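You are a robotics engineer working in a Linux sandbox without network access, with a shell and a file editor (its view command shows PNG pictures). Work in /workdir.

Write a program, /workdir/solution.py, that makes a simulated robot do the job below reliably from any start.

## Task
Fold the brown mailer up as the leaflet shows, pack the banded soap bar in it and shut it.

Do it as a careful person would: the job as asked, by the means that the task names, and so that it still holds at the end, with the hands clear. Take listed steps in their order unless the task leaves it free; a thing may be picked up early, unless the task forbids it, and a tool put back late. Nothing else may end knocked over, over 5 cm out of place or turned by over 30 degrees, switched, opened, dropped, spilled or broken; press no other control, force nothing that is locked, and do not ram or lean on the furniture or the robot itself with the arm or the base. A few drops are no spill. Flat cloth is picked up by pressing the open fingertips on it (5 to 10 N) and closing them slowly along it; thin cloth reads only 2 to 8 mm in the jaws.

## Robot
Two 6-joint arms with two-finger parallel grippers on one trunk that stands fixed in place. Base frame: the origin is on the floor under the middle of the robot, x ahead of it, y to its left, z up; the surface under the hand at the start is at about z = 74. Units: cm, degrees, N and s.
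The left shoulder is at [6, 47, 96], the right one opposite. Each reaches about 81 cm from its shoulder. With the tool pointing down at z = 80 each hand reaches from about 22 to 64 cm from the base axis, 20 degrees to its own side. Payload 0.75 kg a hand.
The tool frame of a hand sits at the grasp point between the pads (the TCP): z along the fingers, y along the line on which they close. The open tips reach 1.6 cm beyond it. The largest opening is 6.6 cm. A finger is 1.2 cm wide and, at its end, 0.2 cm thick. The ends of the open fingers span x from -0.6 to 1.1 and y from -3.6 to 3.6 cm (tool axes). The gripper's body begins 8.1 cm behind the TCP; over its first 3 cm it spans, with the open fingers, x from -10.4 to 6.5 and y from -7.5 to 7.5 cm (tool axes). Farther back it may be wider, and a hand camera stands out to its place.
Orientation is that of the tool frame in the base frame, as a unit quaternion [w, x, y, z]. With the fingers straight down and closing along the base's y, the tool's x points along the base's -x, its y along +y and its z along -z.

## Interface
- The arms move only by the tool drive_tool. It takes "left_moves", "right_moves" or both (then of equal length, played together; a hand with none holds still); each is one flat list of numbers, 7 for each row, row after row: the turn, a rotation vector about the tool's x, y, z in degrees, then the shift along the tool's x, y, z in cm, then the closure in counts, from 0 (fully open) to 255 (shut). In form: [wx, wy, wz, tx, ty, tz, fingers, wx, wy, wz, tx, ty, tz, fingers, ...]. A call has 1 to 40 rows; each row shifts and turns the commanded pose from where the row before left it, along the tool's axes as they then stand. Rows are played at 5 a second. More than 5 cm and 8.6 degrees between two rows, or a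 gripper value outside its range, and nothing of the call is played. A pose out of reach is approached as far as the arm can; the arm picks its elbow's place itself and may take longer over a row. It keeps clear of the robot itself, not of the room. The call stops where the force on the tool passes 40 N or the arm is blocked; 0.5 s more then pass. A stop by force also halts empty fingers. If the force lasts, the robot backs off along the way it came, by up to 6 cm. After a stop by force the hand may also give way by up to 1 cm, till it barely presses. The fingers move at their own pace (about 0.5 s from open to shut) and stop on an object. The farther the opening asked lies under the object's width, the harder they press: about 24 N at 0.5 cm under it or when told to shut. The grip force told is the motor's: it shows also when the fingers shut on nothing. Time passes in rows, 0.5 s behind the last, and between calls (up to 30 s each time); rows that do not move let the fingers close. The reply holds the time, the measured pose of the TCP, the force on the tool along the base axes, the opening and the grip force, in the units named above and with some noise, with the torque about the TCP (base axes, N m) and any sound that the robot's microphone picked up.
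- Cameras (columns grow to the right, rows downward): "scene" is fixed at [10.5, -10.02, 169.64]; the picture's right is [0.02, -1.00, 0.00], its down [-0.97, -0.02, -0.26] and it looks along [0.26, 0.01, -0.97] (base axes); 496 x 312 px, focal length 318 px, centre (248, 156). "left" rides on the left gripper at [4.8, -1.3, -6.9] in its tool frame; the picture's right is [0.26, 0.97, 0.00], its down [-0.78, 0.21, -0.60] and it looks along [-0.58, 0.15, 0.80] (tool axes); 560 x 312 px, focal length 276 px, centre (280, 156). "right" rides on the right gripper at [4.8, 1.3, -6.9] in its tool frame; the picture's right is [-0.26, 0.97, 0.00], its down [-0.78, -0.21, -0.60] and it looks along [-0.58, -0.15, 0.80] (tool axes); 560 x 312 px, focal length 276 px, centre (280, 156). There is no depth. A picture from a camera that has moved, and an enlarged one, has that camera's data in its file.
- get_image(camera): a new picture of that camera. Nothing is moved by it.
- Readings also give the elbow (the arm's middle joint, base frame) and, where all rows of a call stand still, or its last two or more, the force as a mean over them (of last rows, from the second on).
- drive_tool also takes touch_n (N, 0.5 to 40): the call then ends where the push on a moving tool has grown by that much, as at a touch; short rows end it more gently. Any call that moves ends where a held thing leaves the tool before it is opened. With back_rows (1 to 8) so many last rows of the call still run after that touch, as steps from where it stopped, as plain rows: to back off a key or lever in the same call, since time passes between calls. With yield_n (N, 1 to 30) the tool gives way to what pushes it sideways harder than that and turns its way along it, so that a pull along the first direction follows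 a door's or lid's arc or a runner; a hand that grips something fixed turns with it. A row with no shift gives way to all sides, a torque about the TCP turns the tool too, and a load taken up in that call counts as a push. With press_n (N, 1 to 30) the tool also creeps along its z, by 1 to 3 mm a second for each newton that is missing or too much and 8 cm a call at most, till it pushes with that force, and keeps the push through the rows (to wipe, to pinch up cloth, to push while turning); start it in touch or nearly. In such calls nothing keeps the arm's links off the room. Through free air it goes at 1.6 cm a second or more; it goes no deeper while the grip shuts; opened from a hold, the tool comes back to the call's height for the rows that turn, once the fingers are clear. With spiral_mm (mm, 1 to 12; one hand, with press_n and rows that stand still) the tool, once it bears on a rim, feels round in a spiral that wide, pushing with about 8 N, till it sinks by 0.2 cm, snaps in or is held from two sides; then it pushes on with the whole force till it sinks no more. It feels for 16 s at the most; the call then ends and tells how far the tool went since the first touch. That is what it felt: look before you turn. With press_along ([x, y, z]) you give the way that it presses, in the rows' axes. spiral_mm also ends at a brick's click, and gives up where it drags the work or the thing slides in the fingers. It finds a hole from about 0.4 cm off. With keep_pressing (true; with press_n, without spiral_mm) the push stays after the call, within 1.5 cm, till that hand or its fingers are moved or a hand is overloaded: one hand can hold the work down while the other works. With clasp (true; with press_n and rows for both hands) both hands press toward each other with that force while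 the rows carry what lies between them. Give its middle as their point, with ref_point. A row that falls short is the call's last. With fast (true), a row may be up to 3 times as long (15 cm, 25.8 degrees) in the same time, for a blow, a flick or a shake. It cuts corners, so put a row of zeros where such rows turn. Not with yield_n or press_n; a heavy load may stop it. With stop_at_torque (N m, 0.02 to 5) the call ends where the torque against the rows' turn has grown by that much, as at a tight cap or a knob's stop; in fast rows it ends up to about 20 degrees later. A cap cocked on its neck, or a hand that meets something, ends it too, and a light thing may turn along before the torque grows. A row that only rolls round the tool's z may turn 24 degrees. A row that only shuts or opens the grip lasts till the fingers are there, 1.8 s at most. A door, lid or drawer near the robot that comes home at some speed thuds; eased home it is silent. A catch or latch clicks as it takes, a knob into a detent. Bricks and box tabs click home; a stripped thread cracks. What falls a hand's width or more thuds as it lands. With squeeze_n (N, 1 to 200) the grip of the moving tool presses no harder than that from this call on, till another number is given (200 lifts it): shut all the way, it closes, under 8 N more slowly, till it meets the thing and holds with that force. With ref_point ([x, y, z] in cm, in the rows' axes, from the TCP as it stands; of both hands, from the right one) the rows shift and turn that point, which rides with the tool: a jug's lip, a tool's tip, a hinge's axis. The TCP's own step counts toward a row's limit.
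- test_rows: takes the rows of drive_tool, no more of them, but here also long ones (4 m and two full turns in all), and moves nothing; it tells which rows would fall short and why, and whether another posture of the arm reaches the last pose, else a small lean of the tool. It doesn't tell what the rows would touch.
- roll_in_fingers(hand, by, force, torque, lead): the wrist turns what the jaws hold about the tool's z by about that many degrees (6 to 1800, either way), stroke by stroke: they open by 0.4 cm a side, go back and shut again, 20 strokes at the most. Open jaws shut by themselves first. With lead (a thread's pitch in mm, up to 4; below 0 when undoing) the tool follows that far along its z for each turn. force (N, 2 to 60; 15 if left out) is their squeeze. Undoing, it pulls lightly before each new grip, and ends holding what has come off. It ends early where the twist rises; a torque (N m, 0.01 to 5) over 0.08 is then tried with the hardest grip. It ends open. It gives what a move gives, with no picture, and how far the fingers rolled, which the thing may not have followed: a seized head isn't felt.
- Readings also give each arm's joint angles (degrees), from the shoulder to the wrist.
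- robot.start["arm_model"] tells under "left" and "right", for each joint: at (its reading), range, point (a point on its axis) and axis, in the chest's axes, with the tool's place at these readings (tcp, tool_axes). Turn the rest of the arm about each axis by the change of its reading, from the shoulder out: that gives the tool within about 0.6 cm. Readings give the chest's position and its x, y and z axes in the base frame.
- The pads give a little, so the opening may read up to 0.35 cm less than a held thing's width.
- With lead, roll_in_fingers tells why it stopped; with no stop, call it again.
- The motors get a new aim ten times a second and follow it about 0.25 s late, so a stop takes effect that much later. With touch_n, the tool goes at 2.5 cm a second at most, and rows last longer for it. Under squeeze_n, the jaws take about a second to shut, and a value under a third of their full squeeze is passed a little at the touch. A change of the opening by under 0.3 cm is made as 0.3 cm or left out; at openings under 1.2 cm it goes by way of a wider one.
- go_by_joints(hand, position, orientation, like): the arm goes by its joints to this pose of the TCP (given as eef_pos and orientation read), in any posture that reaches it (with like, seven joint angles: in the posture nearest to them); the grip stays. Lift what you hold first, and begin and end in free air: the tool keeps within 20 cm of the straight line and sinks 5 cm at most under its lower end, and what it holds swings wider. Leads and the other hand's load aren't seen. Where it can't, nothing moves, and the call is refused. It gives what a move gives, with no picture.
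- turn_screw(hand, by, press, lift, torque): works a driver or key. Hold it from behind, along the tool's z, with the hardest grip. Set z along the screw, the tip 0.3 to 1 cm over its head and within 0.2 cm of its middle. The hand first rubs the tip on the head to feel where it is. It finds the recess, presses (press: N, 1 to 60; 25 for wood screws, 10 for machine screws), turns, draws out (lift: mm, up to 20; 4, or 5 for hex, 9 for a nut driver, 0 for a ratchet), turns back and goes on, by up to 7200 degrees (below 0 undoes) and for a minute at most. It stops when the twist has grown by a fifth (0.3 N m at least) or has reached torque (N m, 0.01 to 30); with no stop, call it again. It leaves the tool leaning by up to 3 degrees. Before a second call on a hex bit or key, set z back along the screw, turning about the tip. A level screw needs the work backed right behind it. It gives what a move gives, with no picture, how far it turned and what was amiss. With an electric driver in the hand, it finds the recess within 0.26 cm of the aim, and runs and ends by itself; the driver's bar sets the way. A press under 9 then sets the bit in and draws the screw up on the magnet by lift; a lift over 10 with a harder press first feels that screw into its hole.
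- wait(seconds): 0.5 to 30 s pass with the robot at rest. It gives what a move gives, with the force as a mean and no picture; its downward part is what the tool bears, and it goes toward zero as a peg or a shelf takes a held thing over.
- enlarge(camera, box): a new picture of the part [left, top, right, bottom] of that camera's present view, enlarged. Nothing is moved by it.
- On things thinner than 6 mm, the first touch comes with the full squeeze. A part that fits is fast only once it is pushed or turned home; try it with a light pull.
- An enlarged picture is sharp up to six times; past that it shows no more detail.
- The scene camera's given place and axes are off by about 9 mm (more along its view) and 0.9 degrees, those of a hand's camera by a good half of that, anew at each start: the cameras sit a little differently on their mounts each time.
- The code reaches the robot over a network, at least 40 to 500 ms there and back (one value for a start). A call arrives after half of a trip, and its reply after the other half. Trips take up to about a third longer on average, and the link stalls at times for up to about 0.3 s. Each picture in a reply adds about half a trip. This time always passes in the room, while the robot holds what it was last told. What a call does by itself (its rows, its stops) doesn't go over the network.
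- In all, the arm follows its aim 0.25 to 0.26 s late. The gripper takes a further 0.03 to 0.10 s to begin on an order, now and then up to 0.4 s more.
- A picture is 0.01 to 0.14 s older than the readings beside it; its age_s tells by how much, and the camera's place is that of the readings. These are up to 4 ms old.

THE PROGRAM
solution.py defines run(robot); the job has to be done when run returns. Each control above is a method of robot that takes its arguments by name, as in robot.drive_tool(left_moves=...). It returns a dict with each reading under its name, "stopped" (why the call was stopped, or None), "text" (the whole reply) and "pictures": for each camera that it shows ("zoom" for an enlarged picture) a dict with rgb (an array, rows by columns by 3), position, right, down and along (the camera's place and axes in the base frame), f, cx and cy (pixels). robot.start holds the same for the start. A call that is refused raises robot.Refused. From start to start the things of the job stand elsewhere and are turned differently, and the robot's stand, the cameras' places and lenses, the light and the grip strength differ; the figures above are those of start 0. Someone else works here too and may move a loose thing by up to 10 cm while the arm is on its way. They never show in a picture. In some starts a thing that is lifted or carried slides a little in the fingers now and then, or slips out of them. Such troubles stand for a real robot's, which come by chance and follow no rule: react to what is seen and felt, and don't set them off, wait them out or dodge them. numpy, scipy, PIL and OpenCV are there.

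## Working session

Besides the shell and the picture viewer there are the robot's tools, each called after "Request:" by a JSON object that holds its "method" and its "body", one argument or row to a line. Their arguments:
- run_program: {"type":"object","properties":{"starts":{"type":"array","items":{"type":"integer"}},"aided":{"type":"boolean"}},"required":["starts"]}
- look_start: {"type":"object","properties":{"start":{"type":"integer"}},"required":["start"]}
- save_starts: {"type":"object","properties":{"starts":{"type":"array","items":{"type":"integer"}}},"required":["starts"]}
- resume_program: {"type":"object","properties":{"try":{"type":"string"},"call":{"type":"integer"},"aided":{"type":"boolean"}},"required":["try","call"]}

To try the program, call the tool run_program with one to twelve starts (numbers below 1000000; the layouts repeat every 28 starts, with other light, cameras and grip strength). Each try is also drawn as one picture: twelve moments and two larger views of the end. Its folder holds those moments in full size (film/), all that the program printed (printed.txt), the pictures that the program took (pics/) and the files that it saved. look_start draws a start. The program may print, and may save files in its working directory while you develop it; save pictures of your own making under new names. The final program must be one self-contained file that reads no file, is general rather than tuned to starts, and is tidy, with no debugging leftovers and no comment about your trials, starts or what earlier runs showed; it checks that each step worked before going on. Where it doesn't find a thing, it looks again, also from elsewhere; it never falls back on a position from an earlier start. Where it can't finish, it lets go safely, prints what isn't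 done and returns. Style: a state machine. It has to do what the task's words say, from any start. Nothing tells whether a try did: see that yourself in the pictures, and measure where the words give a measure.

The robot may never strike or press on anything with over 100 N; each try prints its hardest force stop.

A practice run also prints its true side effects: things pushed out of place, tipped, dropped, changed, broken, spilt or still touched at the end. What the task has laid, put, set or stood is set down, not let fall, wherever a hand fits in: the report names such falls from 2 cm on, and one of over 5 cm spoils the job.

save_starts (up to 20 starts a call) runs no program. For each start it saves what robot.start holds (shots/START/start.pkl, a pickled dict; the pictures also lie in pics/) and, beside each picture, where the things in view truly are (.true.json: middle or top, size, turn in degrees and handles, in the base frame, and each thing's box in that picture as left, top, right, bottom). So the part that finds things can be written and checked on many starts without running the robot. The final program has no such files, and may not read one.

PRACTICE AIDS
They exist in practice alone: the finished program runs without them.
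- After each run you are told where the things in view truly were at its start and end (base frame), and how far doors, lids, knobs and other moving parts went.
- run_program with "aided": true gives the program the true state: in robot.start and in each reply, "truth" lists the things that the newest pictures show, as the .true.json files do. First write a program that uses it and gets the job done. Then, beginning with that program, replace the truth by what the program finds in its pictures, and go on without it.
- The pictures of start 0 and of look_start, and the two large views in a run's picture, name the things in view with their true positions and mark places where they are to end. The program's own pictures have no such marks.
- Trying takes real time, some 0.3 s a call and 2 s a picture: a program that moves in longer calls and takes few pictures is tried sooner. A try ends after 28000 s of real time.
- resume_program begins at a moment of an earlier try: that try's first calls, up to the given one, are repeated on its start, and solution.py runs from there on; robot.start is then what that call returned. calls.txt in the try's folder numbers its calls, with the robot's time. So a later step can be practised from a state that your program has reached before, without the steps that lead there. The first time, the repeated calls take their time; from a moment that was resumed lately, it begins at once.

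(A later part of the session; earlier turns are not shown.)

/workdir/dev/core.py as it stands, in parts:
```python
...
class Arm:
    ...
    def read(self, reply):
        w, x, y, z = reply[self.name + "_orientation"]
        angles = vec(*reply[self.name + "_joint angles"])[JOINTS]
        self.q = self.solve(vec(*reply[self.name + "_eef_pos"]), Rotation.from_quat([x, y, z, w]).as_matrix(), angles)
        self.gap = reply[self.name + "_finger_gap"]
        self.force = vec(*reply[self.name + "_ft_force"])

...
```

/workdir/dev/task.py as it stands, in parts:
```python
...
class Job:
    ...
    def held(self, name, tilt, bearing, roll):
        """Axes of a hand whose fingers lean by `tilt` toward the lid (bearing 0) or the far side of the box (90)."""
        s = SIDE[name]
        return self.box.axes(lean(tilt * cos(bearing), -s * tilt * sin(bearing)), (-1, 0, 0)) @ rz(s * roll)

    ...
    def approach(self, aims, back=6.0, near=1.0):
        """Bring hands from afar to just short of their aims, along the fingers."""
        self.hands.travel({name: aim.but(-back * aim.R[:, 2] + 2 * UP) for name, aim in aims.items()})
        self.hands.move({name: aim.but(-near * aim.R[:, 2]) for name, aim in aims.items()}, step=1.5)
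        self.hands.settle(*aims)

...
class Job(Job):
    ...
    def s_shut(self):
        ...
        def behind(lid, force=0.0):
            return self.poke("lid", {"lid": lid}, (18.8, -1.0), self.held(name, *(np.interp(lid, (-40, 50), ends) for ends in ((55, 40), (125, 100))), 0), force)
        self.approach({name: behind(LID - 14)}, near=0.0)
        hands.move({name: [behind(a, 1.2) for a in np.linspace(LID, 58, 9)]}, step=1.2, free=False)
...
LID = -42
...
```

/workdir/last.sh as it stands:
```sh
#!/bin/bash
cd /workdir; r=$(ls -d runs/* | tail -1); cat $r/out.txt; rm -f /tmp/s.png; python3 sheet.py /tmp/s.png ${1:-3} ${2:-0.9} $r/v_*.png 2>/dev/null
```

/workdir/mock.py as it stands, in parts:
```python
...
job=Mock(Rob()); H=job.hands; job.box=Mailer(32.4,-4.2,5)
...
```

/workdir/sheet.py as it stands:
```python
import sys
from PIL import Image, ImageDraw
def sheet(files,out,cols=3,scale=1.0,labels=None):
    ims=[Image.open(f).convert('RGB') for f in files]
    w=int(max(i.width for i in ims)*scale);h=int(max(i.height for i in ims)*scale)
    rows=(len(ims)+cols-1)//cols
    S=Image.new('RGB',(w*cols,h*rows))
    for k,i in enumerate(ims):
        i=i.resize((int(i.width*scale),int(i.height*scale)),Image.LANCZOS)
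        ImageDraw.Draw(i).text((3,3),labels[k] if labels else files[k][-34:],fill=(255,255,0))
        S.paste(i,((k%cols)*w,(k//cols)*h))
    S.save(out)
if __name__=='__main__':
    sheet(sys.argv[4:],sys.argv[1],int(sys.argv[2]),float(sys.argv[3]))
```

Request:
{"method": "resume_program", "body": {
  "try": "runs/073_start5",
  "call": 387,
  "aided": true
}}

```text
start 5: the program crashed; ended at 892 s after 5 calls; force stops 0; side effects: order box left roll is still touched; picture: runs/074_start5/film.png
truly, at the start (base frame, cm): brown mailer middle [32.4, -4.2, 74.1], turned -85.0 degrees; banded soap bar middle [46.8, -27.5, 75.5], turned 14.0 degrees; brown mailer inside top [32.8, -4.1, 74.3], turned -85.0 degrees; brown mailer left outer wall middle [31.4, 7.4, 74.1], turned to -0.0 degrees (shut 90.0, open 0.0); brown mailer left wall top middle [31.1, 10.5, 74.1], turned to -0.0 degrees (shut 90.0, open 0.0); brown mailer left back ear middle [39.2, 7.2, 74.1], turned to 0.0 degrees (shut 90.0, open 0.0); brown mailer left inner wall middle [30.8, 13.5, 74.1], turned to -0.0 degrees (shut 90.0, open 0.0); brown mailer left front ear middle [23.7, 5.9, 74.1], turned to -0.0 degrees (shut 90.0, open 0.0); guest soap middle [44.8, -37.0, 76.7], turned -93.0 degrees; brown mailer back wall middle [40.3, -3.5, 74.1], turned to -0.0 degrees (shut 90.0, open 0.0); guest soap middle [38.8, -37.0, 76.7], turned -88.0 degrees; brown mailer left lid wing middle [47.2, 6.8, 74.1], turned to 0.0 degrees (shut 90.0, open 0.0); brown mailer front wall middle [24.5, -4.8, 74.1], turned to 0.0 degrees (shut 90.0, open 0.0); guest soap middle [32.8, -37.0, 76.7], turned -92.0 degrees; brown mailer lid middle [48.0, -2.8, 74.1], turned to -0.0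 degrees (shut 90.0, open 0.0); brown mailer right inner wall middle [33.9, -21.8, 74.1], turned to -0.0 degrees (shut 90.0, open 0.0)
truly, at the end (base frame, cm): brown mailer middle [33.4, -1.6, 74.1], turned -89.0 degrees; banded soap bar middle [32.9, -1.7, 75.8], turned 91.0 degrees; brown mailer inside top [33.8, -1.6, 74.3], turned -89.0 degrees; brown mailer left wall top middle [33.2, 6.9, 79.7], turned to 79.5 degrees (shut 90.0, open 0.0); brown mailer left inner wall middle [33.2, 6.6, 77.1], turned to 99.6 degrees (shut 90.0, open 0.0); brown mailer front wall middle [28.2, -1.7, 76.9], turned to 89.6 degrees (shut 90.0, open 0.0); brown mailer left lid wing middle [40.4, 6.2, 84.7], turned to 93.0 degrees (shut 90.0, open 0.0); brown mailer back wall middle [38.6, -1.5, 76.9], turned to 89.7 degrees (shut 90.0, open 0.0); brown mailer lid middle [42.0, -1.4, 83.3], turned to -42.7 degrees (shut 90.0, open 0.0); brown mailer right inner wall middle [33.6, -9.7, 77.1], turned to 98.1 degrees (shut 90.0, open 0.0); brown mailer right wall top middle [33.6, -10.1, 79.7], turned to 81.0 degrees (shut 90.0, open 0.0); brown mailer tuck flap middle [44.4, -1.3, 89.1], turned to 66.9 degrees (shut 90.0, open 0.0); brown mailer right outer wall middle [33.6, -10.4, 76.9], turned to 89.6 degrees (shut 90.0, open 0.0); guest soap middle [32.8, -37.0, 76.7], turned -92.0 degrees; brown mailer right lid wing middle [40.8, -9.0, 84.7], turned to 94.3 degrees (shut 90.0, open 0.0); guest soap middle [26.8, -37.0, 76.7], turned -87.0 degrees
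truly, parts that move: brown mailer left outer wall turns from 90 (shut) to 0 (open) degrees: -0 at the start, -0 to -0 on the way, -0 at the end; brown mailer left wall top turns from 90 (shut) to 0 (open) degrees: -0 at the start, -0 to 79.5 on the way, 79.5 at the end; brown mailer left back ear turns from 90 (shut) to 0 (open) degrees: 0 at the start, 0 to 0 on the way, 0 at the end; brown mailer left inner wall turns from 90 (shut) to 0 (open) degrees: -0 at the start, -0 to 99.7 on the way, 99.6 at the end; brown mailer left front ear turns from 90 (shut) to 0 (open) degrees: -0 at the start, -0 to -0 on the way, -0 at the end; brown mailer back wall turns from 90 (shut) to 0 (open) degrees: -0 at the start, -0 to 89.8 on the way, 89.7 at the end; brown mailer left lid wing turns from 90 (shut) to 0 (open) degrees: 0 at the start, 0 to 160.3 on the way, 93 at the end; brown mailer front wall turns from 90 (shut) to 0 (open) degrees: 0 at the start, 0 to 89.6 on the way, 89.6 at the end
Traceback (most recent call last):
  File "solution.py", line 1099, in run
    getattr(job,'s_'+name)(); job.save(name)
    ~~~~~~~~~~~~~~~~~~~~~~^^
  File "solution.py", line 976, in s_shut
    self.approach({name: behind(LID - 14)}, near=0.0)
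    ~~~~~~~~~~~~~^^^^^^^^^^^^^^^^^^^^^^^^^^^^^^^^^^^^
  File "solution.py", line 463, in approach
    self.hands.travel({name: aim.but(-back * aim.R[:, 2] + 2 * UP) for name, aim in aims.items()})
    ~~~~~~~~~~~~~~~~~^^^^^^^^^^^^^^^^^^^^^^^^^^^^^^^^^^^^^^^^^^^^^^^^^^^^^^^^^^^^^^^^^^^^^^^^^^^^^
  File "solution.py", line 334, in travel
    legs[name] = (q[name], arm.readings_for(b.tcp, b.R), a.grip, b)
                           ~~~~~~~~~~~~~~~~^^^^^^^^^^^^
  File "solution.py", line 207, in readings_for
    raise Trouble(f"the {self.name} hand does not reach {np.round(p, 1)}")
<run_path>.Trouble: the right hand does not reach [50.2 -7.2 89.9]
```

```bash
cd /workdir && ./last.sh 4 0.7
```

```text
(no output)
```

```bash
cd /workdir && cat dev/core.py dev/box.py dev/dbg.py dev/exp.py
```

```text
import cv2
import numpy as np
from scipy import ndimage
from scipy.optimize import least_squares
from scipy.spatial.transform import Rotation

HANDS = ("left", "right")
SIDE = {"left": 1, "right": -1}
TABLE = 74.0
UP = np.array([0.0, 0.0, 1.0])


class Trouble(Exception):
    """A step did not come out as it should."""


class Slipped(Trouble):
    """What a hand held has left its fingers."""


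# ---------------------------------------------------------------- geometry

def vec(*values):
    return np.array(values, float)


def unit(v):
    v = np.asarray(v, float)
    return v / np.linalg.norm(v)


def cross(a, b):
    return a[..., [1, 2, 0]] * b[..., [2, 0, 1]] - a[..., [2, 0, 1]] * b[..., [1, 2, 0]]


def turn(rotvec):
    """Rotation matrix of a rotation vector given in degrees."""
    x, y, z = rotvec
    size = (x * x + y * y + z * z) ** 0.5
    if size < 1e-9:
        return np.eye(3)
    k = np.array([[0, -z, y], [z, 0, -x], [-y, x, 0]]) / size
    angle = np.radians(size)
    return np.eye(3) + np.sin(angle) * k + (1 - np.cos(angle)) * (k @ k)


def rotvec(R):
    """Rotation vector, in degrees, of a rotation matrix."""
    v = vec(R[2, 1] - R[1, 2], R[0, 2] - R[2, 0], R[1, 0] - R[0, 1]) / 2
    sine, cosine = np.sqrt(v @ v), (R[0, 0] + R[1, 1] + R[2, 2] - 1) / 2
    if cosine < -0.9:
        return np.degrees(Rotation.from_matrix(R).as_rotvec())
    return np.degrees(v * (np.arctan2(sine, cosine) / sine if sine > 1e-9 else 1.0))


def rx(a):
    return turn((a, 0, 0))


def ry(a):
    return turn((0, a, 0))


def rz(a):
    return turn((0, 0, a))


def sin(a):
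    return np.sin(np.radians(a))


def cos(a):
    return np.cos(np.radians(a))


def wrap(a):
    return (a + 180.0) % 360.0 - 180.0


def tool_axes(z, x):
    """Tool frame with the fingers along z and its x axis as near to x as can be."""
    z = unit(z)
    x = np.asarray(x, float)
    x = unit(x - z * (x @ z))
    return np.column_stack([x, cross(z, x), z])


DOWN = tool_axes((0, 0, -1), (-1, 0, 0))


# ---------------------------------------------------------------- arms

JOINTS = [0, 1, 3, 4, 5, 6]
FRICTION = vec(0.15, 0.75, 0.25, 0.15, 0.25, 0.15)       # lag of each joint, degrees
STIFFNESS = vec(43, 265, 227, 10.4, 37, 10.4) * 1.5      # N m / rad
FULL_GAP = 6.6
OPEN, SHUT = 0, 255
TIP = vec(0.45, 0.0, 1.6)                                # end of the shut fingers, tool axes


def finger_tip(finger, gap=FULL_GAP):
    """End of the pad of the finger on the tool's +y (1) or -y (-1) side."""
    return TIP + vec(0, finger * gap / 2, 0)


def closure(gap):
    return float(np.clip(SHUT * (1 - gap / FULL_GAP), OPEN, SHUT))


class Aim:
    """Where the tool point `at` is to be, the tool's axes, the closure, and the push there (N)."""

    def __init__(self, point, R, grip=None, at=TIP, push=(0, 0, 0)):
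        self.point, self.R, self.grip = np.array(point, float), R, grip
        self.at, self.push = np.array(at, float), np.array(push, float)

    @property
    def tcp(self):
        return self.point - self.R @ self.at

    def but(self, shift=(0, 0, 0), **changes):
        fields = dict(point=self.point + shift, R=self.R, grip=self.grip, at=self.at, push=self.push)
        return Aim(**{**fields, **changes})


class Arm:
    """One arm: its kinematics, its calibration, and what it was last told."""

    def __init__(self, name, start):
        model = start["arm_model"][name]
        chest = vec(*start["chest position"])
        self.name = name
        self.zero = vec(*model["at"])[JOINTS]
        self.limits = np.array(model["range"], float)[JOINTS]
        self.axes = np.array([unit(model["axis"][j]) for j in JOINTS])
        self.points = np.array(model["point"], float)[JOINTS] + chest
        self.home = (vec(*model["tcp"]) + chest, Rotation.from_matrix(np.array(model["tool_axes"]).T).as_matrix())
        self.offsets, self.shift = np.zeros(6), np.zeros(3)     # true angles and base against the readings
        self.bias, self.friction = np.zeros(6), FRICTION.copy()  # what a command has to lead by
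        self.read(start)
        self.command = self.chain(self.q)[:2]
        self.aim = Aim(*self.pose(), OPEN, at=(0, 0, 0))
        self.goal = self.q.copy()

    def read(self, reply):
        w, x, y, z = reply[self.name + "_orientation"]
        angles = vec(*reply[self.name + "_joint angles"])[JOINTS]
        self.q = self.solve(vec(*reply[self.name + "_eef_pos"]), Rotation.from_quat([x, y, z, w]).as_matrix(), angles)
        self.gap = reply[self.name + "_finger_gap"]
        self.force = vec(*reply[self.name + "_ft_force"])

    def chain(self, q):
        R, t = np.eye(3), np.zeros(3)
        axes, points = np.empty((6, 3)), np.empty((6, 3))
        for j in range(6):
            axes[j], points[j] = R @ self.axes[j], R @ self.points[j] + t
            R = R @ turn(self.axes[j] * (q[j] - self.zero[j]))
            t = points[j] - R @ self.points[j]
        return R @ self.home[0] + t, R @ self.home[1], axes, points

    def solve(self, p, R, q):
        q = np.array(q, float)
        for _ in range(30):
            p1, R1, axes, points = self.chain(q)
            error = np.concatenate([p - p1, 20 * np.radians(rotvec(R @ R1.T))])
            if error @ error < 1e-5:
                break
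            J = np.vstack([cross(axes, p1 - points).T, 20 * axes.T])
            step = np.linalg.solve(J.T @ J + 0.01 * np.eye(6), J.T @ error)
            q += np.degrees(step * min(1.0, 0.4 / max(np.abs(step).max(), 1e-9)))
        return q

    def pose(self, q=None):
        """True pose of the TCP at these joint readings."""
        p, R = self.chain((self.q if q is None else q) + self.offsets)[:2]
        return p + self.shift, R

    def where(self, at=None):
        p, R = self.pose()
        return p + R @ (self.aim.at if at is None else at)

    def miss(self):
        """From the aim to where its tool point truly is."""
        return self.where() - self.aim.point

    def posture(self, p, R):
        """Rough joint angles for a pose: elbow up, wrist bent downward."""
        wrist = p - 20 * R[:, 2] - self.points[1]
        reach = np.linalg.norm(wrist)
        half = np.degrees(np.arccos(min(reach / 60.6, 1.0)))
        rise = np.degrees(np.arcsin(wrist[2] / reach))
        q = vec(np.degrees(np.arctan2(wrist[1], wrist[0])) * self.axes[0, 2], 78.7 - rise - half, 2 * half + 11.3, 0, 0, 0)
        axes = self.chain(q)[2]
        forearm = unit(axes[3] * np.sign(axes[3] @ wrist))
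        under = cross(axes[4], forearm)
        q[3] = np.degrees(np.arctan2(R[:, 2] @ cross(axes[3], under), R[:, 2] @ under))
        q[4] = np.degrees(np.arccos(np.clip(R[:, 2] @ forearm, -1, 1)))
        _, bent, axes, _ = self.chain(q)
        q[5] = rotvec(R @ bent.T) @ axes[5]
        return q

    def readings_for(self, p, R, near=None):
        seed = self.posture(p - self.shift, R) if near is None else near + self.offsets
        q = self.solve(p - self.shift, R, seed) - self.offsets
        beyond = (q < self.limits[:, 0] + 2) | (q > self.limits[:, 1] - 2)
        if beyond.any() or np.linalg.norm(self.pose(q)[0] - p) > 0.1:
            raise Trouble(f"the {self.name} hand does not reach {np.round(p, 1)}")
        return q

    def give(self, q, at, push):
        """How far the joints yield to their own weight and to a push at a tool point (degrees)."""
        p, R, axes, points = self.chain(q)
        levers = cross(axes, p + R @ at - points) / 100
        sag = cross(axes, p - 10 * R[:, 2] - points)[:, 2] * vec(0, 0.017, 0.02, 0.04, 0.05, 0)
        return np.degrees(levers @ push / STIFFNESS) + sag


class Hands:
    """Both arms, driven along true poses with their friction and sag made up for."""

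    def __init__(self, robot):
        self.robot = robot
        self.arms = {name: Arm(name, robot.start) for name in HANDS}
        for arm in self.arms.values():
            arm.bias = -arm.give(arm.q, TIP, np.zeros(3))
        self.heard = []

    def __getitem__(self, name):
        return self.arms[name]

    def _take(self, reply):
        self.reply = reply
        self.heard += ["click"] * ("click" in reply.get("heard", ""))
        for arm in self.arms.values():
            arm.read(reply)

    def _trace(self, ways, step):
        """Joint readings, tool point, push and closure for every row of the ways."""
        rows = {name: [] for name in ways}
        last = {name: self[name].aim for name in ways}
        q = {name: self[name].goal for name in ways}
        for i in range(max(len(way) for way in ways.values())):
            legs, count = {}, 1
            for name, way in ways.items():
                a, b = last[name], way[min(i, len(way) - 1)]
                b = b.but(grip=a.grip) if b.grip is None else b
                begin, swing = a.tcp + a.R @ b.at, rotvec(a.R.T @ b.R)
                legs[name], last[name] = (a, b, begin, swing), b
                count = max(count, np.linalg.norm(b.point - begin) / step, np.linalg.norm(swing) / min(6.5, 6 * step),
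                            np.linalg.norm(b.push - a.push) / 8)
            count = int(np.ceil(count - 1e-6))
            for name, (a, b, begin, swing) in legs.items():
                for f in np.arange(1, count + 1) / count:
                    R = a.R @ turn(swing * f)
                    q[name] = self[name].readings_for(begin + (b.point - begin) * f - R @ b.at, R, q[name])
                    rows[name].append((q[name], b.at, a.push + (b.push - a.push) * f, a.grip + (b.grip - a.grip) * f))
        return rows, last

    def _shorten(self, commands):
        """The same commands with rows put in wherever one would step too far."""
        short = {name: [] for name in commands}
        last = {name: self[name].command for name in commands}
        for row in zip(*commands.values()):
            steps = {name: (p - last[name][0], rotvec(last[name][1].T @ R), grip) for name, (p, R, grip) in zip(commands, row)}
            count = int(max(max(np.linalg.norm(shift) / 4.8, np.linalg.norm(swing) / 8.4) for shift, swing, _ in steps.values())) + 1
            for name, (shift, swing, grip) in steps.items():
                p, R = last[name]
                short[name] += [(p + shift * f, R @ turn(swing * f), grip) for f in np.arange(1, count + 1) / count]
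                last[name] = short[name][-1][:2]
        return short

    def _play(self, commands, **options):
        """Send commanded poses (p, R, closure), as many for each hand, as rows."""
        commands = self._shorten(commands)
        count = len(next(iter(commands.values())))
        for first in range(0, count, 40):
            moves, ends = {}, {}
            for name, poses in commands.items():
                (p0, R0), flat = self[name].command, []
                for p, R, grip in poses[first:first + 40]:
                    flat += [*rotvec(R0.T @ R), *(R0.T @ (p - p0)), grip]
                    p0, R0 = p, R
                moves[name + "_moves"], ends[name] = [float(v) for v in flat], (p0, R0)
            self._take(self.robot.drive_tool(**moves, **options))
            if self.reply["stopped"]:
                for name in commands:
                    self._restart(self[name])
                if "left the tool" in self.reply["stopped"]:
                    raise Slipped("what was held has left the fingers")
                raise Trouble(f"a move was stopped: {self.reply['stopped']}")
            for name in commands:
                self[name].command = ends[name]

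    @staticmethod
    def _restart(arm):
        """After a stop the command is where the hand is."""
        arm.command, arm.goal = arm.chain(arm.q)[:2], arm.q.copy()
        arm.aim = Aim(*arm.pose(), closure(arm.gap), at=(0, 0, 0))

    def _follow(self, rows, last, free, dwell, **options):
        commands, slip = {}, {}
        for name, trace in rows.items():
            arm, poses = self[name], []
            before, slip[name] = arm.q if free else arm.goal, np.zeros(6)
            for q, at, push, grip in trace:
                slip[name] = np.clip(slip[name] + (q - before) / 0.05, -1, 1)
                rest, before = q + arm.bias + arm.give(q, at, push), q
                poses.append((*arm.chain(rest + arm.friction * slip[name])[:2], grip))
            commands[name] = poses + poses[-1:] * dwell + [(*arm.chain(rest)[:2], grip)]
        self._play(commands, **options)
        for name, trace in rows.items():
            arm = self[name]
            arm.aim, arm.goal = last[name], trace[-1][0]
            if free:
                short = np.clip(arm.goal - arm.q, -1.0, 1.0)
                arm.bias += 0.35 * short
                arm.friction = np.clip(arm.friction + 0.15 * short * slip[name], 0.3 * FRICTION, 2.5 * FRICTION)

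    def move(self, ways, step=2.5, free=True, dwell=1, **options):
        """Move each named hand straight through its aims, `step` cm a row. In free air the miss is learnt."""
        ways = {name: [way] if isinstance(way, Aim) else list(way) for name, way in ways.items()}
        self._follow(*self._trace(ways, step), free, dwell, **options)

    def travel(self, ways):
        """Swing each named hand through its aims by the joints."""
        ways = {name: [way] if isinstance(way, Aim) else list(way) for name, way in ways.items()}
        rows, last = {name: [] for name in ways}, {name: self[name].aim for name in ways}
        q = {name: self[name].goal for name in ways}
        for i in range(max(len(way) for way in ways.values())):
            legs, count = {}, 1
            for name, way in ways.items():
                arm, a, b = self[name], last[name], way[min(i, len(way) - 1)]
                last[name] = b = b.but(grip=a.grip) if b.grip is None else b
                legs[name] = (q[name], arm.readings_for(b.tcp, b.R), a.grip, b)
                q[name] = legs[name][1]
                poses = [arm.chain(v)[:2] for v in np.linspace(*legs[name][:2], 9)]
                for (p0, R0), (p1, R1) in zip(poses, poses[1:]):
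                    count = max(count, 8 * np.linalg.norm(p1 - p0) / 3.0, 8 * np.linalg.norm(rotvec(R0.T @ R1)) / 6.5)
            count = int(np.ceil(count))
            for name, (begin, end, grip, b) in legs.items():
                rows[name] += [(begin + (end - begin) * f, b.at, np.zeros(3), grip + (b.grip - grip) * f)
                               for f in np.arange(1, count + 1) / count]
        self._follow(rows, last, True, 1)

    def settle(self, *names, within=0.12):
        """Bring hands that stand in free air onto their aims."""
        for _ in range(6):
            off = [name for name in names if np.linalg.norm(self[name].miss()) > within]
            if not off:
                return
            self.move({name: self[name].aim for name in off})


# ---------------------------------------------------------------- the mailer

CARD = 0.3


def _panels():
    """name: (parent, a point on its crease, the way out across the crease, outline) on the flat blank."""
    def across(*half):
        return [*half, *[(x, -y) for x, y in half[::-1]]]

    def along(*half):
        return [*half, *[(-x, y) for x, y in half[::-1]]]

    panels = {
        "base": (None, (-5.15, 0), (1, 0), across((-5.15, 8.82), (5.14, 8.82))),
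        "front": ("base", (-5.15, 0), (-1, 0), across((-10.6, 8.55), (-5.15, 8.55))),
        "back": ("base", (5.14, 0), (1, 0), across((5.14, 8.55), (10.65, 8.55))),
        "lid": ("back", (10.65, 0), (1, 0), across((10.65, 7.8), (20.61, 7.8))),
        "tuck": ("lid", (20.61, 0), (1, 0), across((20.61, 7.3), (23.6, 7.3), (24.5, 7.05), (25.2, 6.4), (25.45, 5.5))),
    }
    ear = [(5.5, 8.5), (5.5, 12.95), (5.85, 13.3), (8.85, 13.3), (10.3, 10.7), (10.45, 8.5)]
    wing = [(10.8, 7.72), (10.9, 8.2), (11.4, 9.3), (12.3, 10.35), (13.6, 11.4), (15.25, 12.38), (18.35, 12.38), (20.0, 7.72)]
    for side, s in SIDE.items():
        for name, parent, crease, outline in (
                ("front ear", "front", 8.5, [(-x, y) for x, y in ear]),
                ("back ear", "back", 8.5, ear),
                ("wing", "lid", 7.72, wing),
                ("outer", "base", 8.82, along((-5.25, 8.82), (-5.25, 14.34))),
                ("top", f"{side} outer", 14.34, along((-4.92, 14.34), (-4.92, 15.01))),
                ("inner", f"{side} top", 15.01, along((-4.92, 15.01), (-4.6, 20.38)))):
            panels[f"{side} {name}"] = (parent, (0, s * crease), (0, s), [(x, s * y) for x, y in outline])
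    return panels


PANELS = _panels()


class Mailer:
    """Where the mailer's base lies, and how far each crease is folded."""

    def __init__(self, x, y, yaw):
        self.centre, self.yaw = vec(x, y, TABLE), yaw
        self.folds = dict.fromkeys(PANELS, 0.0)     # under "base": its tilt about the front crease

    def frame(self, panel="base", folds=None):
        """Rotation and shift that take points of the flat blank to where that panel has them."""
        parent, crease, out, _ = PANELS[panel]
        R, t = self.frame(parent, folds) if parent else (rz(self.yaw), self.centre)
        fold = turn(cross(vec(*out, 0), UP) * (folds or {}).get(panel, self.folds[panel]))
        pivot = vec(*crease, CARD / 2)
        return R @ fold, t + R @ (pivot - fold @ pivot)

    def point(self, x, y, z, panel="base", folds=None):
        R, t = self.frame(panel, folds)
        return t + R @ vec(x, y, z)

    def way(self, x, y, z):
        return rz(self.yaw) @ vec(x, y, z)

    def axes(self, z, x):
        return tool_axes(self.way(*z), self.way(*x))

# ---------------------------------------------------------------- development aids
import pickle, time, base64, zlib
from PIL import Image
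np.set_printoptions(precision=2,suppress=True,linewidth=200)
NAMES={'front wall':'front','back wall':'back','lid':'lid','tuck flap':'tuck'}
for _s in HANDS: NAMES.update({f'{_s} outer wall':f'{_s} outer',f'{_s} wall top':f'{_s} top',f'{_s} inner wall':f'{_s} inner',f'{_s} lid wing':f'{_s} wing',f'{_s} front ear':f'{_s} front ear',f'{_s} back ear':f'{_s} back ear'})
def short(k): return k if ' ' not in k else k[0].upper()+''.join(w[0] for w in k.split()[1:])
CAL5={'left':([-1.32,-0.05,-0.6,3.87,-1.38,1.66],[-0.96,0.24,-0.08]),'right':([-0.21,-0.04,-0.06,0.91,-3.68,0.61],[-1.23,-0.22,0.02])}
CAL={(32.4,-4.2):CAL5,(36.9,-3.6):{'left': ([0.36, 0.24, -0.52, -1.71, -0.95, -0.83], [-0.58, -0.14, -0.16]), 'right': ([-0.48, -0.28, -0.04, 3.28, 2.95, 0.21], [1.32, -0.46, -0.15])},
(34.1,-1.8):{'left': ([-0.86, 0.08, -0.58, 2.73, -0.24, -0.91], [-0.36, 0.3, 0.07]), 'right': ([0.04, -0.47, 0.67, 1.09, -0.25, -0.07], [0.53, -0.18, 0.14])}}
_take0=Hands._take
def _take(h,reply):
    _take0(h,reply); x={k:v for k,v in reply.items() if not k.startswith(('left','right','chest','text','truth','pictures','clock')) and v}
    x2=[l for l in reply['text'].split('\n') if not l.startswith(('left','right','chest','clock')) and l.strip()]
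    if x or x2: print('   !!',reply['clock'],x,x2,file=OUT,flush=True)
Hands._take=_take
OUT=open('out.txt','w')
class Dev(Job):
    """the job run on the truth"""
    def __init__(s,robot,state=None):
        s.n=0; s.sc=None; s.things={}; s.out=OUT
        if state:
            s.robot=robot; d=pickle.loads(zlib.decompress(base64.b64decode(state)))
            s.hands=Hands.__new__(Hands); s.hands.robot=robot; s.hands.arms={}; s.hands.heard=[]
            for h,v in d['arms'].items():
                a=Arm.__new__(Arm); a.__dict__.update(v); a.aim=Aim(**v['aim']); s.hands.arms[h]=a
            s.box=Mailer(0,0,0); s.box.__dict__.update(d['box']); s.__dict__.update(d['job'])
            return
        Job.__init__(s,robot); s.box=Mailer(0,0,0); s.take(robot.start)
        for h,(o,sh) in CAL[tuple(s.box.centre[:2])].items():
            a=s.hands[h]; a.offsets=np.array(o); a.shift=np.array(sh); a.aim=Aim(*a.pose(),OPEN,at=(0,0,0))
    def say(s,*a): print(*a,file=s.out,flush=True)
    def save(s,tag):
        arms={h:{**a.__dict__,'aim':{k:getattr(a.aim,k) for k in('point','R','grip','at','push')}} for h,a in s.hands.arms.items()}
        job={k:v for k,v in s.__dict__.items() if k not in('robot','hands','box','out')}
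        s.hands._take(s.robot.wait(seconds=0.5))
        open(f'state_{tag}.txt','w').write(f"{s.hands.reply['clock']} "+base64.b64encode(zlib.compress(pickle.dumps(dict(arms=arms,box=s.box.__dict__,job=job)))).decode())
    def take(s,r):
        fresh={}; names=[]
        for t in r.get('truth',[]):
            s.things[t['name']]=t; k=NAMES.get(t['name'][13:]); names.append(k or t['name'])
            if k: fresh[k]=t['now']
        s.box.folds.update(fresh); s.tilt=-1
        if 'brown mailer' in names:
            t=s.things['brown mailer']; s.box.folds['base']=0; s.box.centre=vec(*t['centre'][:2],TABLE); s.box.yaw=s.box.yaw+(t['yaw']+90-s.box.yaw+90)%180-90; s.tilt=(t['tilt'],t['centre'][2])
        return fresh
    def snap(s,tag='',P=(3,0,4),half=15,cam=None,take=True,quiet=False,full=False):
        s.n+=1
        if cam: r=s.robot.get_image(camera=cam); p=r['pictures'][cam]
        else:
            if s.sc is None: s.sc={k:v for k,v in s.robot.get_image(camera='scene')['pictures']['scene'].items() if k!='rgb'}
            c=s.sc; q=s.box.point(*P)-c['position']; d=q@c['along']; u=c['cx']+c['f']*(q@c['right'])/d; v=c['cy']+c['f']*(q@c['down'])/d; h=half*c['f']/d
            r=s.robot.enlarge(camera='scene',box=[int(round(b)) for b in(max(0,u-h*1.59),max(0,v-h),min(496,u+h*1.59),min(312,v+h))]); p=r['pictures']['zoom']
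        if quiet: s.take(r); return
        Image.fromarray(p['rgb']).save(f'v_{s.n:03d}_{tag}.png')
        keep=(s.box.centre.copy(),s.box.yaw,dict(s.box.folds)); fresh=s.take(r)
        s.say(f'[{s.n}]',tag,'M',s.box.centre[:2],round(s.box.yaw,1),s.tilt,' '.join(f'{short(k)}={v:.0f}' for k,v in sorted((s.box.folds if full else fresh).items()) if abs(v)>1.5 and not(s.box.folds['right outer']>85 and s.box.folds['left outer']>85 and k.split()[-1] in('outer','top','inner','ear') and abs(v-90)<12)))
        if not take: s.box.centre,s.box.yaw=keep[:2]; s.box.folds.update(keep[2])
    def look(s,*a,**k):
        s.snap('look',half=15)
    def note(s,tag,*names,cam=True):
        for n in names:
            a=s.hands[n]; s.say('  ',tag,n[0],'miss',a.miss(),'F',np.round(a.force),'gap',a.gap)
        s.snap(tag,cam=names[0] if cam is True and names else cam or None,take=False)
def run(robot):
    job=Dev(robot,STATE)
    if not STATE: job.park(*HANDS); job.look()
    for name in STAGES:
        getattr(job,'s_'+name)(); job.save(name)

def s_creep(self):
    box, hands = self.box, self.hands
    box.folds.update(front=80)
    self.hold("left", Aim(box.point(3.9, 1.0, CARD), box.axes(lean(-20, -28), (-0.5, -0.87, 0)), SHUT), 20)
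    R = self.held("right", 15, 60, -90)
    at = lambda a, f=0: self.poke("front", {"front": a}, (-9.4, -4.5), R, f)
    self.approach({"right": at(55)})
    for top, f, dwell in ((152, 14, 3),):
        self.together("right", [at(a, 4) for a in np.linspace(85, 135, 4)] + [at(top, f)], step=1.2)
        self.robot.wait(seconds=dwell)
        self.note(f"top{top}", "right", cam=False)
        self.together("right", [at(a) for a in np.linspace(130, 60, 4)], step=2.5)
        self.note("free", cam=False)
Job.s_creep = s_creep


def soap(self):
    t = [t for k, t in getattr(self, "things", {}).items() if "banded" in k]
    return (vec(*t[0]["centre"]), (t[0]["yaw"] + 90) % 180 - 90) if t else (vec(47, -27, 75.5), 14.0)
Job.soap = soap
```

```bash
cd /workdir && cat mock.py mk.py last.sh dev/coll.py; sed -n 286,306p dev/task.py
```

```text
#!/usr/bin/env python3
"""mock.py stages [first stage to report] [dx dy dyaw]: reach and clearances without the simulator"""
import sys,pickle,inspect
exec(''.join(open(f'/workdir/dev/{f}.py').read() for f in('core','box','task','exp','coll')))
np.set_printoptions(precision=0,suppress=True,linewidth=200)
stages=sys.argv[1].split(','); first=sys.argv[2] if len(sys.argv)>2 else stages[0]; off=[float(v) for v in sys.argv[3:6]] or [0,0,0]
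STRICT=bool(__import__('os').environ.get('STRICT'))
class Rob:
    wait=lambda s,**k:None
    start=pickle.load(open('/workdir/shots/5/start.pkl','rb'))
frames=[]; loud=[False]; touched=[]
class Mock(Job):
    def look(s,*a,**k): pass
    def snap(s,*a,**k): s.note(a[0] if a else "")
    def say(s,*a): pass
    def note(s,tag,*a,**k):
        if loud[0]:
            im=draw_state(s.hands,s.box,{h:s.hands[h].q for h in HANDS},{h:s.hands[h].gap for h in HANDS}); cv2.putText(im,tag,(5,15),0,.5,(0,0,0)); frames.append(im)
    def on(s,panel,folds,*a,**k):
        r=Job.on(s,panel,folds,*a,**k); r.folds=folds; touched.clear(); touched.append(panel); return r
job=Mock(Rob()); H=job.hands; job.box=Mailer(32.4,-4.2,5)
move0=Hands.move
def follow(rows,last,free,dwell,**o):
    worst={}; q5=[]; n=len(next(iter(rows.values())))
    for i in range(n):
        for h,tr in rows.items(): a=H[h]; a.q=a.goal=tr[i][0]; a.gap=FULL_GAP*(1-tr[i][3]/255); q5.append(a.q)
        if loud[0] and (i%2==0 or i==n-1) and (not tagged[0] or i==n-1):
            for k,v in clearances(H,job.box,{h:H[h].q for h in HANDS},{h:H[h].gap for h in HANDS},list(rows),getattr(job,'extra',{})).items(): worst[k]=min(worst.get(k,9),v)
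    for h in rows: H[h].aim=last[h]
    acc[0]+=n; acc[1]+=q5
    for k,v in worst.items(): acc[2][k]=min(acc[2].get(k,9),v)
H._follow=follow; H.reply={'text':''}; tagged=[False]; acc=[0,[],{}]
def report(names):
    q=np.array(acc[1]); bad={k:v for k,v in acc[2].items() if not('finger' in k and (k.split('/')[1] in touched or v==0 or v<1e-3) and '/r.' not in k and not STRICT) and v<(0.25 if 'finger' in k and '/r.' not in k else 1.2)}
    warn=' '.join(f'q{j+1}={q[:,j].min():.0f}..{q[:,j].max():.0f}' for j,(lo,hi) in {1:(-50,64),2:(38,160),3:(-160,160),4:(14,120),5:(-165,165)}.items() if q[:,j].min()<lo or q[:,j].max()>hi)
    if loud[0] and (bad or warn):
        st=[f for f in inspect.stack()[2:] if f.function not in('<module>',)]
        print(' ','<'.join(f'{f.function}:{f.lineno-L0}' for f in st[:2]),''.join(n[0] for n in names),warn,' '.join(f'{k}={v:.1f}' for k,v in sorted(bad.items(),key=lambda t:t[1])[:7]))
    acc[1]=[]; acc[2]={}
L0=sum(open(f'/workdir/dev/{f}.py').read().count('\n') for f in('core','box'))
def move(ways,**o):
    ways={h:[w] if isinstance(w,Aim) else list(w) for h,w in ways.items()}; keep=dict(job.box.folds)
    for i in range(max(map(len,ways.values()))):
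        leg={h:w[min(i,len(w)-1)] for h,w in ways.items()}; tagged[0]=False
        for a in leg.values():
            if getattr(a,'folds',None): job.box.folds.update(a.folds); tagged[0]=True
        move0(H,leg,**o)
    tagged[0]=False; report(ways)
def travel(ways): Hands.travel(H,ways); report(ways)
H.move=move; H.travel=travel
job.extra={'soap':_box((25,52),(-38,-20.5),(74,77))}
job.park(*HANDS)
AFTER={'sider':{},'front':{'front':80},'back':{'back':80,'lid':0},'raise':{'left outer':50,'left top':0,'left inner':0},'latch':{'left outer':90,'left top':90,'left inner':90},'earsl':{'left front ear':85,'left back ear':85},'earsr':{'right front ear':85,'right back ear':85}}
for name in stages:
    loud[0]|=name==first
    if loud[0]: print(name)
    n=acc[0]
    try: getattr(job,'s_'+name)()
    except Trouble as e:
        import traceback; print('TROUBLE',e,[f'{f.name}:{f.lineno-L0}' for f in traceback.extract_tb(e.__traceback__) if f.lineno>L0]); break
    job.box.folds.update(AFTER.get(name,{}))
    if name=='drag': job.box.centre+=[off[0],off[1],0]; job.box.yaw+=off[2]
print('rows',acc[0])
if frames:
    frames=frames[:8]; frames+=[frames[0]*0+255]*(len(frames)%2); cv2.imwrite('/tmp/m.png',np.vstack([np.hstack(frames[i:i+2]) for i in range(0,len(frames),2)]))
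#!/usr/bin/env python3
"""mk.py stage,stage [run:after_stage]  -> solution.py"""
import sys,os,glob,py_compile
os.chdir('/workdir'); state=None
if len(sys.argv)>2:
    r,st=sys.argv[2].split(':'); d=glob.glob(f'runs/{r}*')[0]; clock,state=open(f'{d}/state_{st}.txt').read().split()
    c=min((abs(float(l.split()[1])-float(clock)),int(l.split()[0])) for l in open(f'{d}/calls.txt') if l.split()[3]=='wait')
    print('resume',d,'call',c)
src=''.join(open(f'dev/{f}.py').read() for f in('core','box','task','exp','dbg'))
open('solution.py','w').write(src+f'STAGES={sys.argv[1].split(",")!r}\nSTATE={state!r}\n'); py_compile.compile('solution.py')
#!/bin/bash
cd /workdir; r=$(ls -d runs/* | tail -1); cat $r/out.txt; rm -f /tmp/s.png; python3 sheet.py /tmp/s.png ${1:-3} ${2:-0.9} $r/v_*.png 2>/dev/null

# ---- clearance checks (development)
from scipy.spatial import ConvexHull
import itertools
def _box(x,y,z): return np.array(list(itertools.product(x,y,z)),float)
def hand_parts(name,gap):
    g=gap/2; P={}
    for s in (1,-1):
        P[f'finger{s:+d}']=np.vstack([_box((-.15,1.05),(s*g,s*(g+.2)),(1.6,)),_box((-3.7,2.5),(s*(g+.4),s*(g+2.9)),(-5.3,)),_box((-3,1.5),(s*(g+.4),s*(g+2.6)),(-7.8,))])
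    P['rail']=_box((-3,2.5),(-7.5,7.5),(-7.8,-10.6)); P['motor']=_box((-4.4,3.2),(-3.5,3.5),(-9,-21))
    P['dummy']=_box((-11,-4),(-2.4,2.4),(-8.3,-13.3)); c=-1.3*SIDE[name]; P['cam']=_box((2.5,6.5),(c-1.4,c+1.4),(-6.5,-9.7))
    return P
from scipy.optimize import nnls
def hull_dist(A,B):
    D=(A[:,None]-B[None]).reshape(-1,3); lam,_=nnls(np.vstack([D.T,np.full(len(D),1e3)]),np.array([0,0,0,1e3]))
    return float(np.linalg.norm(lam@D/lam.sum()))
def arm_world(arm,q,gap):
    p,R=arm.pose(q); W={k:v@R.T+p for k,v in hand_parts(arm.name,gap).items()}
    _,_,ax,pt=arm.chain(q+arm.offsets); wr=p-20*R[:,2]; el=pt[2]+arm.shift
    u=unit(wr-el); a=ax[2]; b=cross(u,a); W['forearm']=np.array([c+i*2.8*a+j*2.8*b for c in (el,wr+2*u) for i in(1,-1) for j in (1,-1)])
    return W
ROOM={'beam':_box((-10,17),(-70,70),(76,83.3)),'table':_box((19,80),(-80,23),(70,74)),'leaflet':np.array([(x,y,z) for y in(-20,18) for x,z in((62,74),(72,99),(82,74))],float),
      'wood':_box((18,62),(24,80),(70,75.1)),'guests':_box((25.5,46),(-40,-34.3),(74,79.4))}
def box_world(m):
    return {k:np.array([m.point(x,y,z,k) for x,y in PANELS[k][3] for z in (0,CARD)]) for k in PANELS}
def clearances(H,m,qs,gaps,moving,extra={}):
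    W={h:arm_world(H[h],qs[h],gaps[h]) for h in HANDS}; B=box_world(m) if m else {}; out={}
    def test(key,A,C):
        if (A.min(0)-C.max(0)).max()>2.5 or (C.min(0)-A.max(0)).max()>2.5: return
        out[key]=min(out.get(key,9),hull_dist(A,C))
    for h in moving:
        for k,A in W[h].items():
            for n,C in {**ROOM,**extra}.items():
                if n=='table':
                    if not k.startswith('finger'): out[f'{h[0]}.{k}/table']=A[:,2].min()-TABLE
                else: test(f'{h[0]}.{k}/{n}',A,C)
            for n,C in B.items():
                if C[:,2].max()>TABLE+0.5: test(f'{h[0]}.{k}/{n}',A,C)
    for k,A in W['left'].items():
        for n,C in W['right'].items(): test(f'l.{k}/r.{n}',A,C)
    return out
def draw_state(H,m,qs,gaps,extra={},size=420):
    objs=[(v,(150,150,150)) for k,v in ROOM.items() if k!='table']+[(v,(60,200,60)) for v in extra.values()]+[(v,(60,120,190)) for v in box_world(m).values()]
    for h,c in (('left',(200,60,40)),('right',(40,40,200))): objs+=[(v,c) for v in arm_world(H[h],qs[h],gaps[h]).values()]
    ims=[]; c0=m.centre+[3,0,10]; sc=size/64
    for u,v in (((0,-1,0),(-1,0,0)),((0,-1,0),(0,0,-1)),((1,0,0),(0,0,-1))):
        im=np.full((size,size,3),255,np.uint8); Mx=np.array([u,v],float).T
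        if v[2]: cv2.line(im,(0,int(size/2+10*sc)),(size,int(size/2+10*sc)),(0,0,0),1)
        for A,c in objs: cv2.polylines(im,[cv2.convexHull(((A-c0)@Mx*sc+size/2).astype(np.int32))],True,c,1,cv2.LINE_AA)
        ims.append(im if not v[2] else im[int(size*.2):int(size*.7)])
    return np.hstack([ims[0],np.vstack(ims[1:])[:size]])
        self.ear(name, "back")
        self.hands.travel({name: Aim(self.box.point(-3, 20 * SIDE[name], 14), self.held(name, *EAR_HANDS[f"{name} front ear"][0][1:]))})
        self.dwell = 3
        self.ear(name, "front")
        self.withdraw(other)
        self.park(*HANDS)
        self.look()

    def s_earsl(self):
        self.box.folds.update({"front": 80, "back": 81, "lid": 3, "left back ear": -22, "right back ear": -22})
        self.ears("left")

    def s_earsr(self):
        self.box.folds.update(front=76, back=78, lid=3)
        self.ears("right")

    def raise_side(self, name, pinch):
        """Tip the mailer, slip a finger under the side flap and lift the outer wall."""
        box, hands, other, s = self.box, self.hands, OTHER[name], SIDE[name]
        outer, top, inner = (f"{name} {part}" for part in ("outer", "top", "inner"))
```

```bash
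cd /workdir && python3 - <<'E'
s=open('dev/task.py').read()
s=s.replace('''for ends in ((55, 40), (125, 100))), 0), force)
        self.approach({name: behind(LID - 14)}, near=0.0)''','''for ends in ((55, 40), (108, 100))), 0), force)
        self.approach({name: behind(LID - 12)}, back=4.0, near=0.0)''').replace("(18.8, -1.0), self.held(name","(18.8, -3.0), self.held(name")
open('dev/task.py','w').write(s)
s=open('mock.py').read()
s=s.replace("    if loud[0]: print(name)\n","    if loud[0]: print(name)\n    if name==first and first!='drag': job.box.centre+=[off[0],off[1],0]; job.box.yaw+=off[2]\n").replace("    if name=='drag': job.box.centre+=","    if name=='drag'==first: job.box.centre+=")
open('mock.py','w').write(s)
E
./mock.py drag,front,back,press,earsl,earsr,sidel,sider,open,soap,flaps,crimps,shut shut 0.9 0.4 1; ./mk.py shut 073:crimps
```

```text
shut
  hold:62<s_shut:558 l  l.finger+1/left top=0.0 l.finger+1/left inner=0.1 l.finger-1/left top=0.2
  approach:49<s_shut:562 r  r.finger-1/tuck=0.0
  approach:50<s_shut:562 r  r.finger-1/tuck=0.2
  s_shut:573 r  r.cam/tuck=0.5
  s_shut:575 r  r.cam/tuck=0.6
  s_shut:577 r  r.cam/tuck=0.4
  withdraw:58<s_shut:578 l  l.finger+1/left top=0.2
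  s_shut:580 r  r.rail/tuck=0.0 r.rail/lid=0.0 r.cam/tuck=0.1 r.motor/tuck=0.3
  s_shut:581 r  r.rail/tuck=0.0 r.rail/lid=0.0 r.cam/tuck=0.1 r.motor/tuck=0.3
  withdraw:58<s_shut:584 r  r.rail/lid=0.0 r.rail/tuck=0.0 r.cam/tuck=0.1 r.motor/tuck=0.6
rows 2095
resume runs/073_start5 call (0.0, 387)
```

Request:
{"method": "resume_program", "body": {
  "try": "runs/073_start5",
  "call": 387,
  "aided": true
}}

```text
start 5: the program ran to its end; ended at 980 s after 41 calls; force stops 0; side effects: none; picture: runs/075_start5/film.png
truly, at the start (base frame, cm): brown mailer middle [32.4, -4.2, 74.1], turned -85.0 degrees; banded soap bar middle [46.8, -27.5, 75.5], turned 14.0 degrees; brown mailer inside top [32.8, -4.1, 74.3], turned -85.0 degrees; brown mailer left outer wall middle [31.4, 7.4, 74.1], turned to -0.0 degrees (shut 90.0, open 0.0); brown mailer left wall top middle [31.1, 10.5, 74.1], turned to -0.0 degrees (shut 90.0, open 0.0); brown mailer left back ear middle [39.2, 7.2, 74.1], turned to 0.0 degrees (shut 90.0, open 0.0); brown mailer left inner wall middle [30.8, 13.5, 74.1], turned to -0.0 degrees (shut 90.0, open 0.0); brown mailer left front ear middle [23.7, 5.9, 74.1], turned to -0.0 degrees (shut 90.0, open 0.0); guest soap middle [44.8, -37.0, 76.7], turned -93.0 degrees; brown mailer back wall middle [40.3, -3.5, 74.1], turned to -0.0 degrees (shut 90.0, open 0.0); guest soap middle [38.8, -37.0, 76.7], turned -88.0 degrees; brown mailer left lid wing middle [47.2, 6.8, 74.1], turned to 0.0 degrees (shut 90.0, open 0.0); brown mailer front wall middle [24.5, -4.8, 74.1], turned to 0.0 degrees (shut 90.0, open 0.0); guest soap middle [32.8, -37.0, 76.7], turned -92.0 degrees; brown mailer lid middle [48.0, -2.8,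 74.1], turned to -0.0 degrees (shut 90.0, open 0.0); brown mailer right inner wall middle [33.9, -21.8, 74.1], turned to -0.0 degrees (shut 90.0, open 0.0)
truly, at the end (base frame, cm): brown mailer middle [33.2, -1.6, 74.1], turned -88.0 degrees; guest soap middle [32.8, -37.0, 76.7], turned -92.0 degrees; brown mailer right wall top middle [33.4, -10.1, 79.7], turned to 81.0 degrees (shut 90.0, open 0.0); guest soap middle [26.8, -37.0, 76.7], turned -87.0 degrees; guest soap middle [38.8, -37.0, 76.7], turned -88.0 degrees; brown mailer right outer wall middle [33.4, -10.5, 76.9], turned to 89.6 degrees (shut 90.0, open 0.0); brown mailer right inner wall middle [33.4, -9.8, 77.1], turned to 98.1 degrees (shut 90.0, open 0.0); brown mailer right lid wing middle [33.5, -9.2, 77.4], turned to 94.3 degrees (shut 90.0, open 0.0); guest soap middle [44.8, -37.0, 76.7], turned -93.0 degrees; brown mailer left wall top middle [33.0, 6.9, 79.7], turned to 83.5 degrees (shut 90.0, open 0.0); brown mailer lid middle [33.2, -1.6, 79.4], turned to 91.3 degrees (shut 90.0, open 0.0); brown mailer left outer wall middle [33.0, 7.2, 76.9], turned to 89.5 degrees (shut 90.0, open 0.0); brown mailer left inner wall middle [33.0, 6.5, 77.1], turned to 95.7 degrees (shut 90.0, open 0.0); brown mailer left lid wing middle [33.1, 6.0, 77.4], turned to 92.9 degrees (shut 90.0, open 0.0); brown mailer front wall middle [28.0, -1.8, 76.9], turned to 89.1 degrees (shut 90.0, open 0.0); brown mailer tuck flap middle [28.3, -1.8, 76.8], turned to 88.2 degrees (shut 90.0, open 0.0)
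truly, parts that move: brown mailer left outer wall turns from 90 (shut) to 0 (open) degrees: -0 at the start, -0 to 89.6 on the way, 89.5 at the end; brown mailer left wall top turns from 90 (shut) to 0 (open) degrees: -0 at the start, -0 to 83.5 on the way, 83.5 at the end; brown mailer left back ear turns from 90 (shut) to 0 (open) degrees: 0 at the start, 0 to 0 on the way, 0 at the end; brown mailer left inner wall turns from 90 (shut) to 0 (open) degrees: -0 at the start, -0 to 99.7 on the way, 95.7 at the end; brown mailer left front ear turns from 90 (shut) to 0 (open) degrees: -0 at the start, -0 to -0 on the way, -0 at the end; brown mailer back wall turns from 90 (shut) to 0 (open) degrees: -0 at the start, -0 to 91.4 on the way, 91.4 at the end; brown mailer left lid wing turns from 90 (shut) to 0 (open) degrees: 0 at the start, 0 to 93 on the way, 92.9 at the end; brown mailer front wall turns from 90 (shut) to 0 (open) degrees: 0 at the start, 0 to 89.6 on the way, 89.1 at the end
```

```bash
cd /workdir && ./last.sh 4 0.7
```

```text
   58 r miss [ 0.19 -0.36 -0.06] F [1. 0. 0.] gap 0.0
[49] 58 M [33.4 -1.6] 1.0 (0, 74.1) back=91 front=90 Lw=93 lid=54 Rw=94 tuck=67
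[50] set M [33.4 -1.6] 1.0 (0, 74.1) back=91 front=90 Lw=93 lid=21 Rw=94 tuck=67
   42 r miss [-0.27  0.07 -0.  ] F [ 4.  2. -1.] gap 5.12
[51] 42 M [33.4 -1.6] 1.0 (0, 74.1) back=91 front=90 Lw=93 lid=42 Rw=94 tuck=71
   tucked r miss [0.09 0.19 0.4 ] F [-2.  1.  1.] gap 3.61
[52] tucked M [33.4 -1.6] 2.0 (0, 74.1) back=90 front=90 Lw=93 lid=52 Rw=94 tuck=118
   72 r miss [ 0.28  0.06 -0.04] F [-0.  5. -1.] gap 2.97
[53] 72 M [33.4 -1.6] 2.0 (0, 74.1) back=90 front=90 Lw=93 lid=71 Rw=94 tuck=124
   74 r miss [ 0.37 -0.24 -0.25] F [ 3.  4. -0.] gap 6.61
[54] 74 M [33.4 -1.6] 1.0 (0, 74.1) back=91 front=90 Lw=93 lid=75 Rw=94 tuck=101
   pressed r miss [ 0.28 -0.19 -0.14] F [3. 4. 9.] gap 6.61
[55] pressed M [33.3 -1.6] 1.0 (0, 74.1) back=91 front=89 Lw=93 lid=91 Rw=94 tuck=88
[56] look M [33.2 -1.6] 2.0 (0, 74.1) Lw=93 lid=91 Rw=94
[57] end M [33.2 -1.6] 2.0 (0, 74.1) back=89 front=89 Lw=93 lid=91 Rw=94 tuck=66
```

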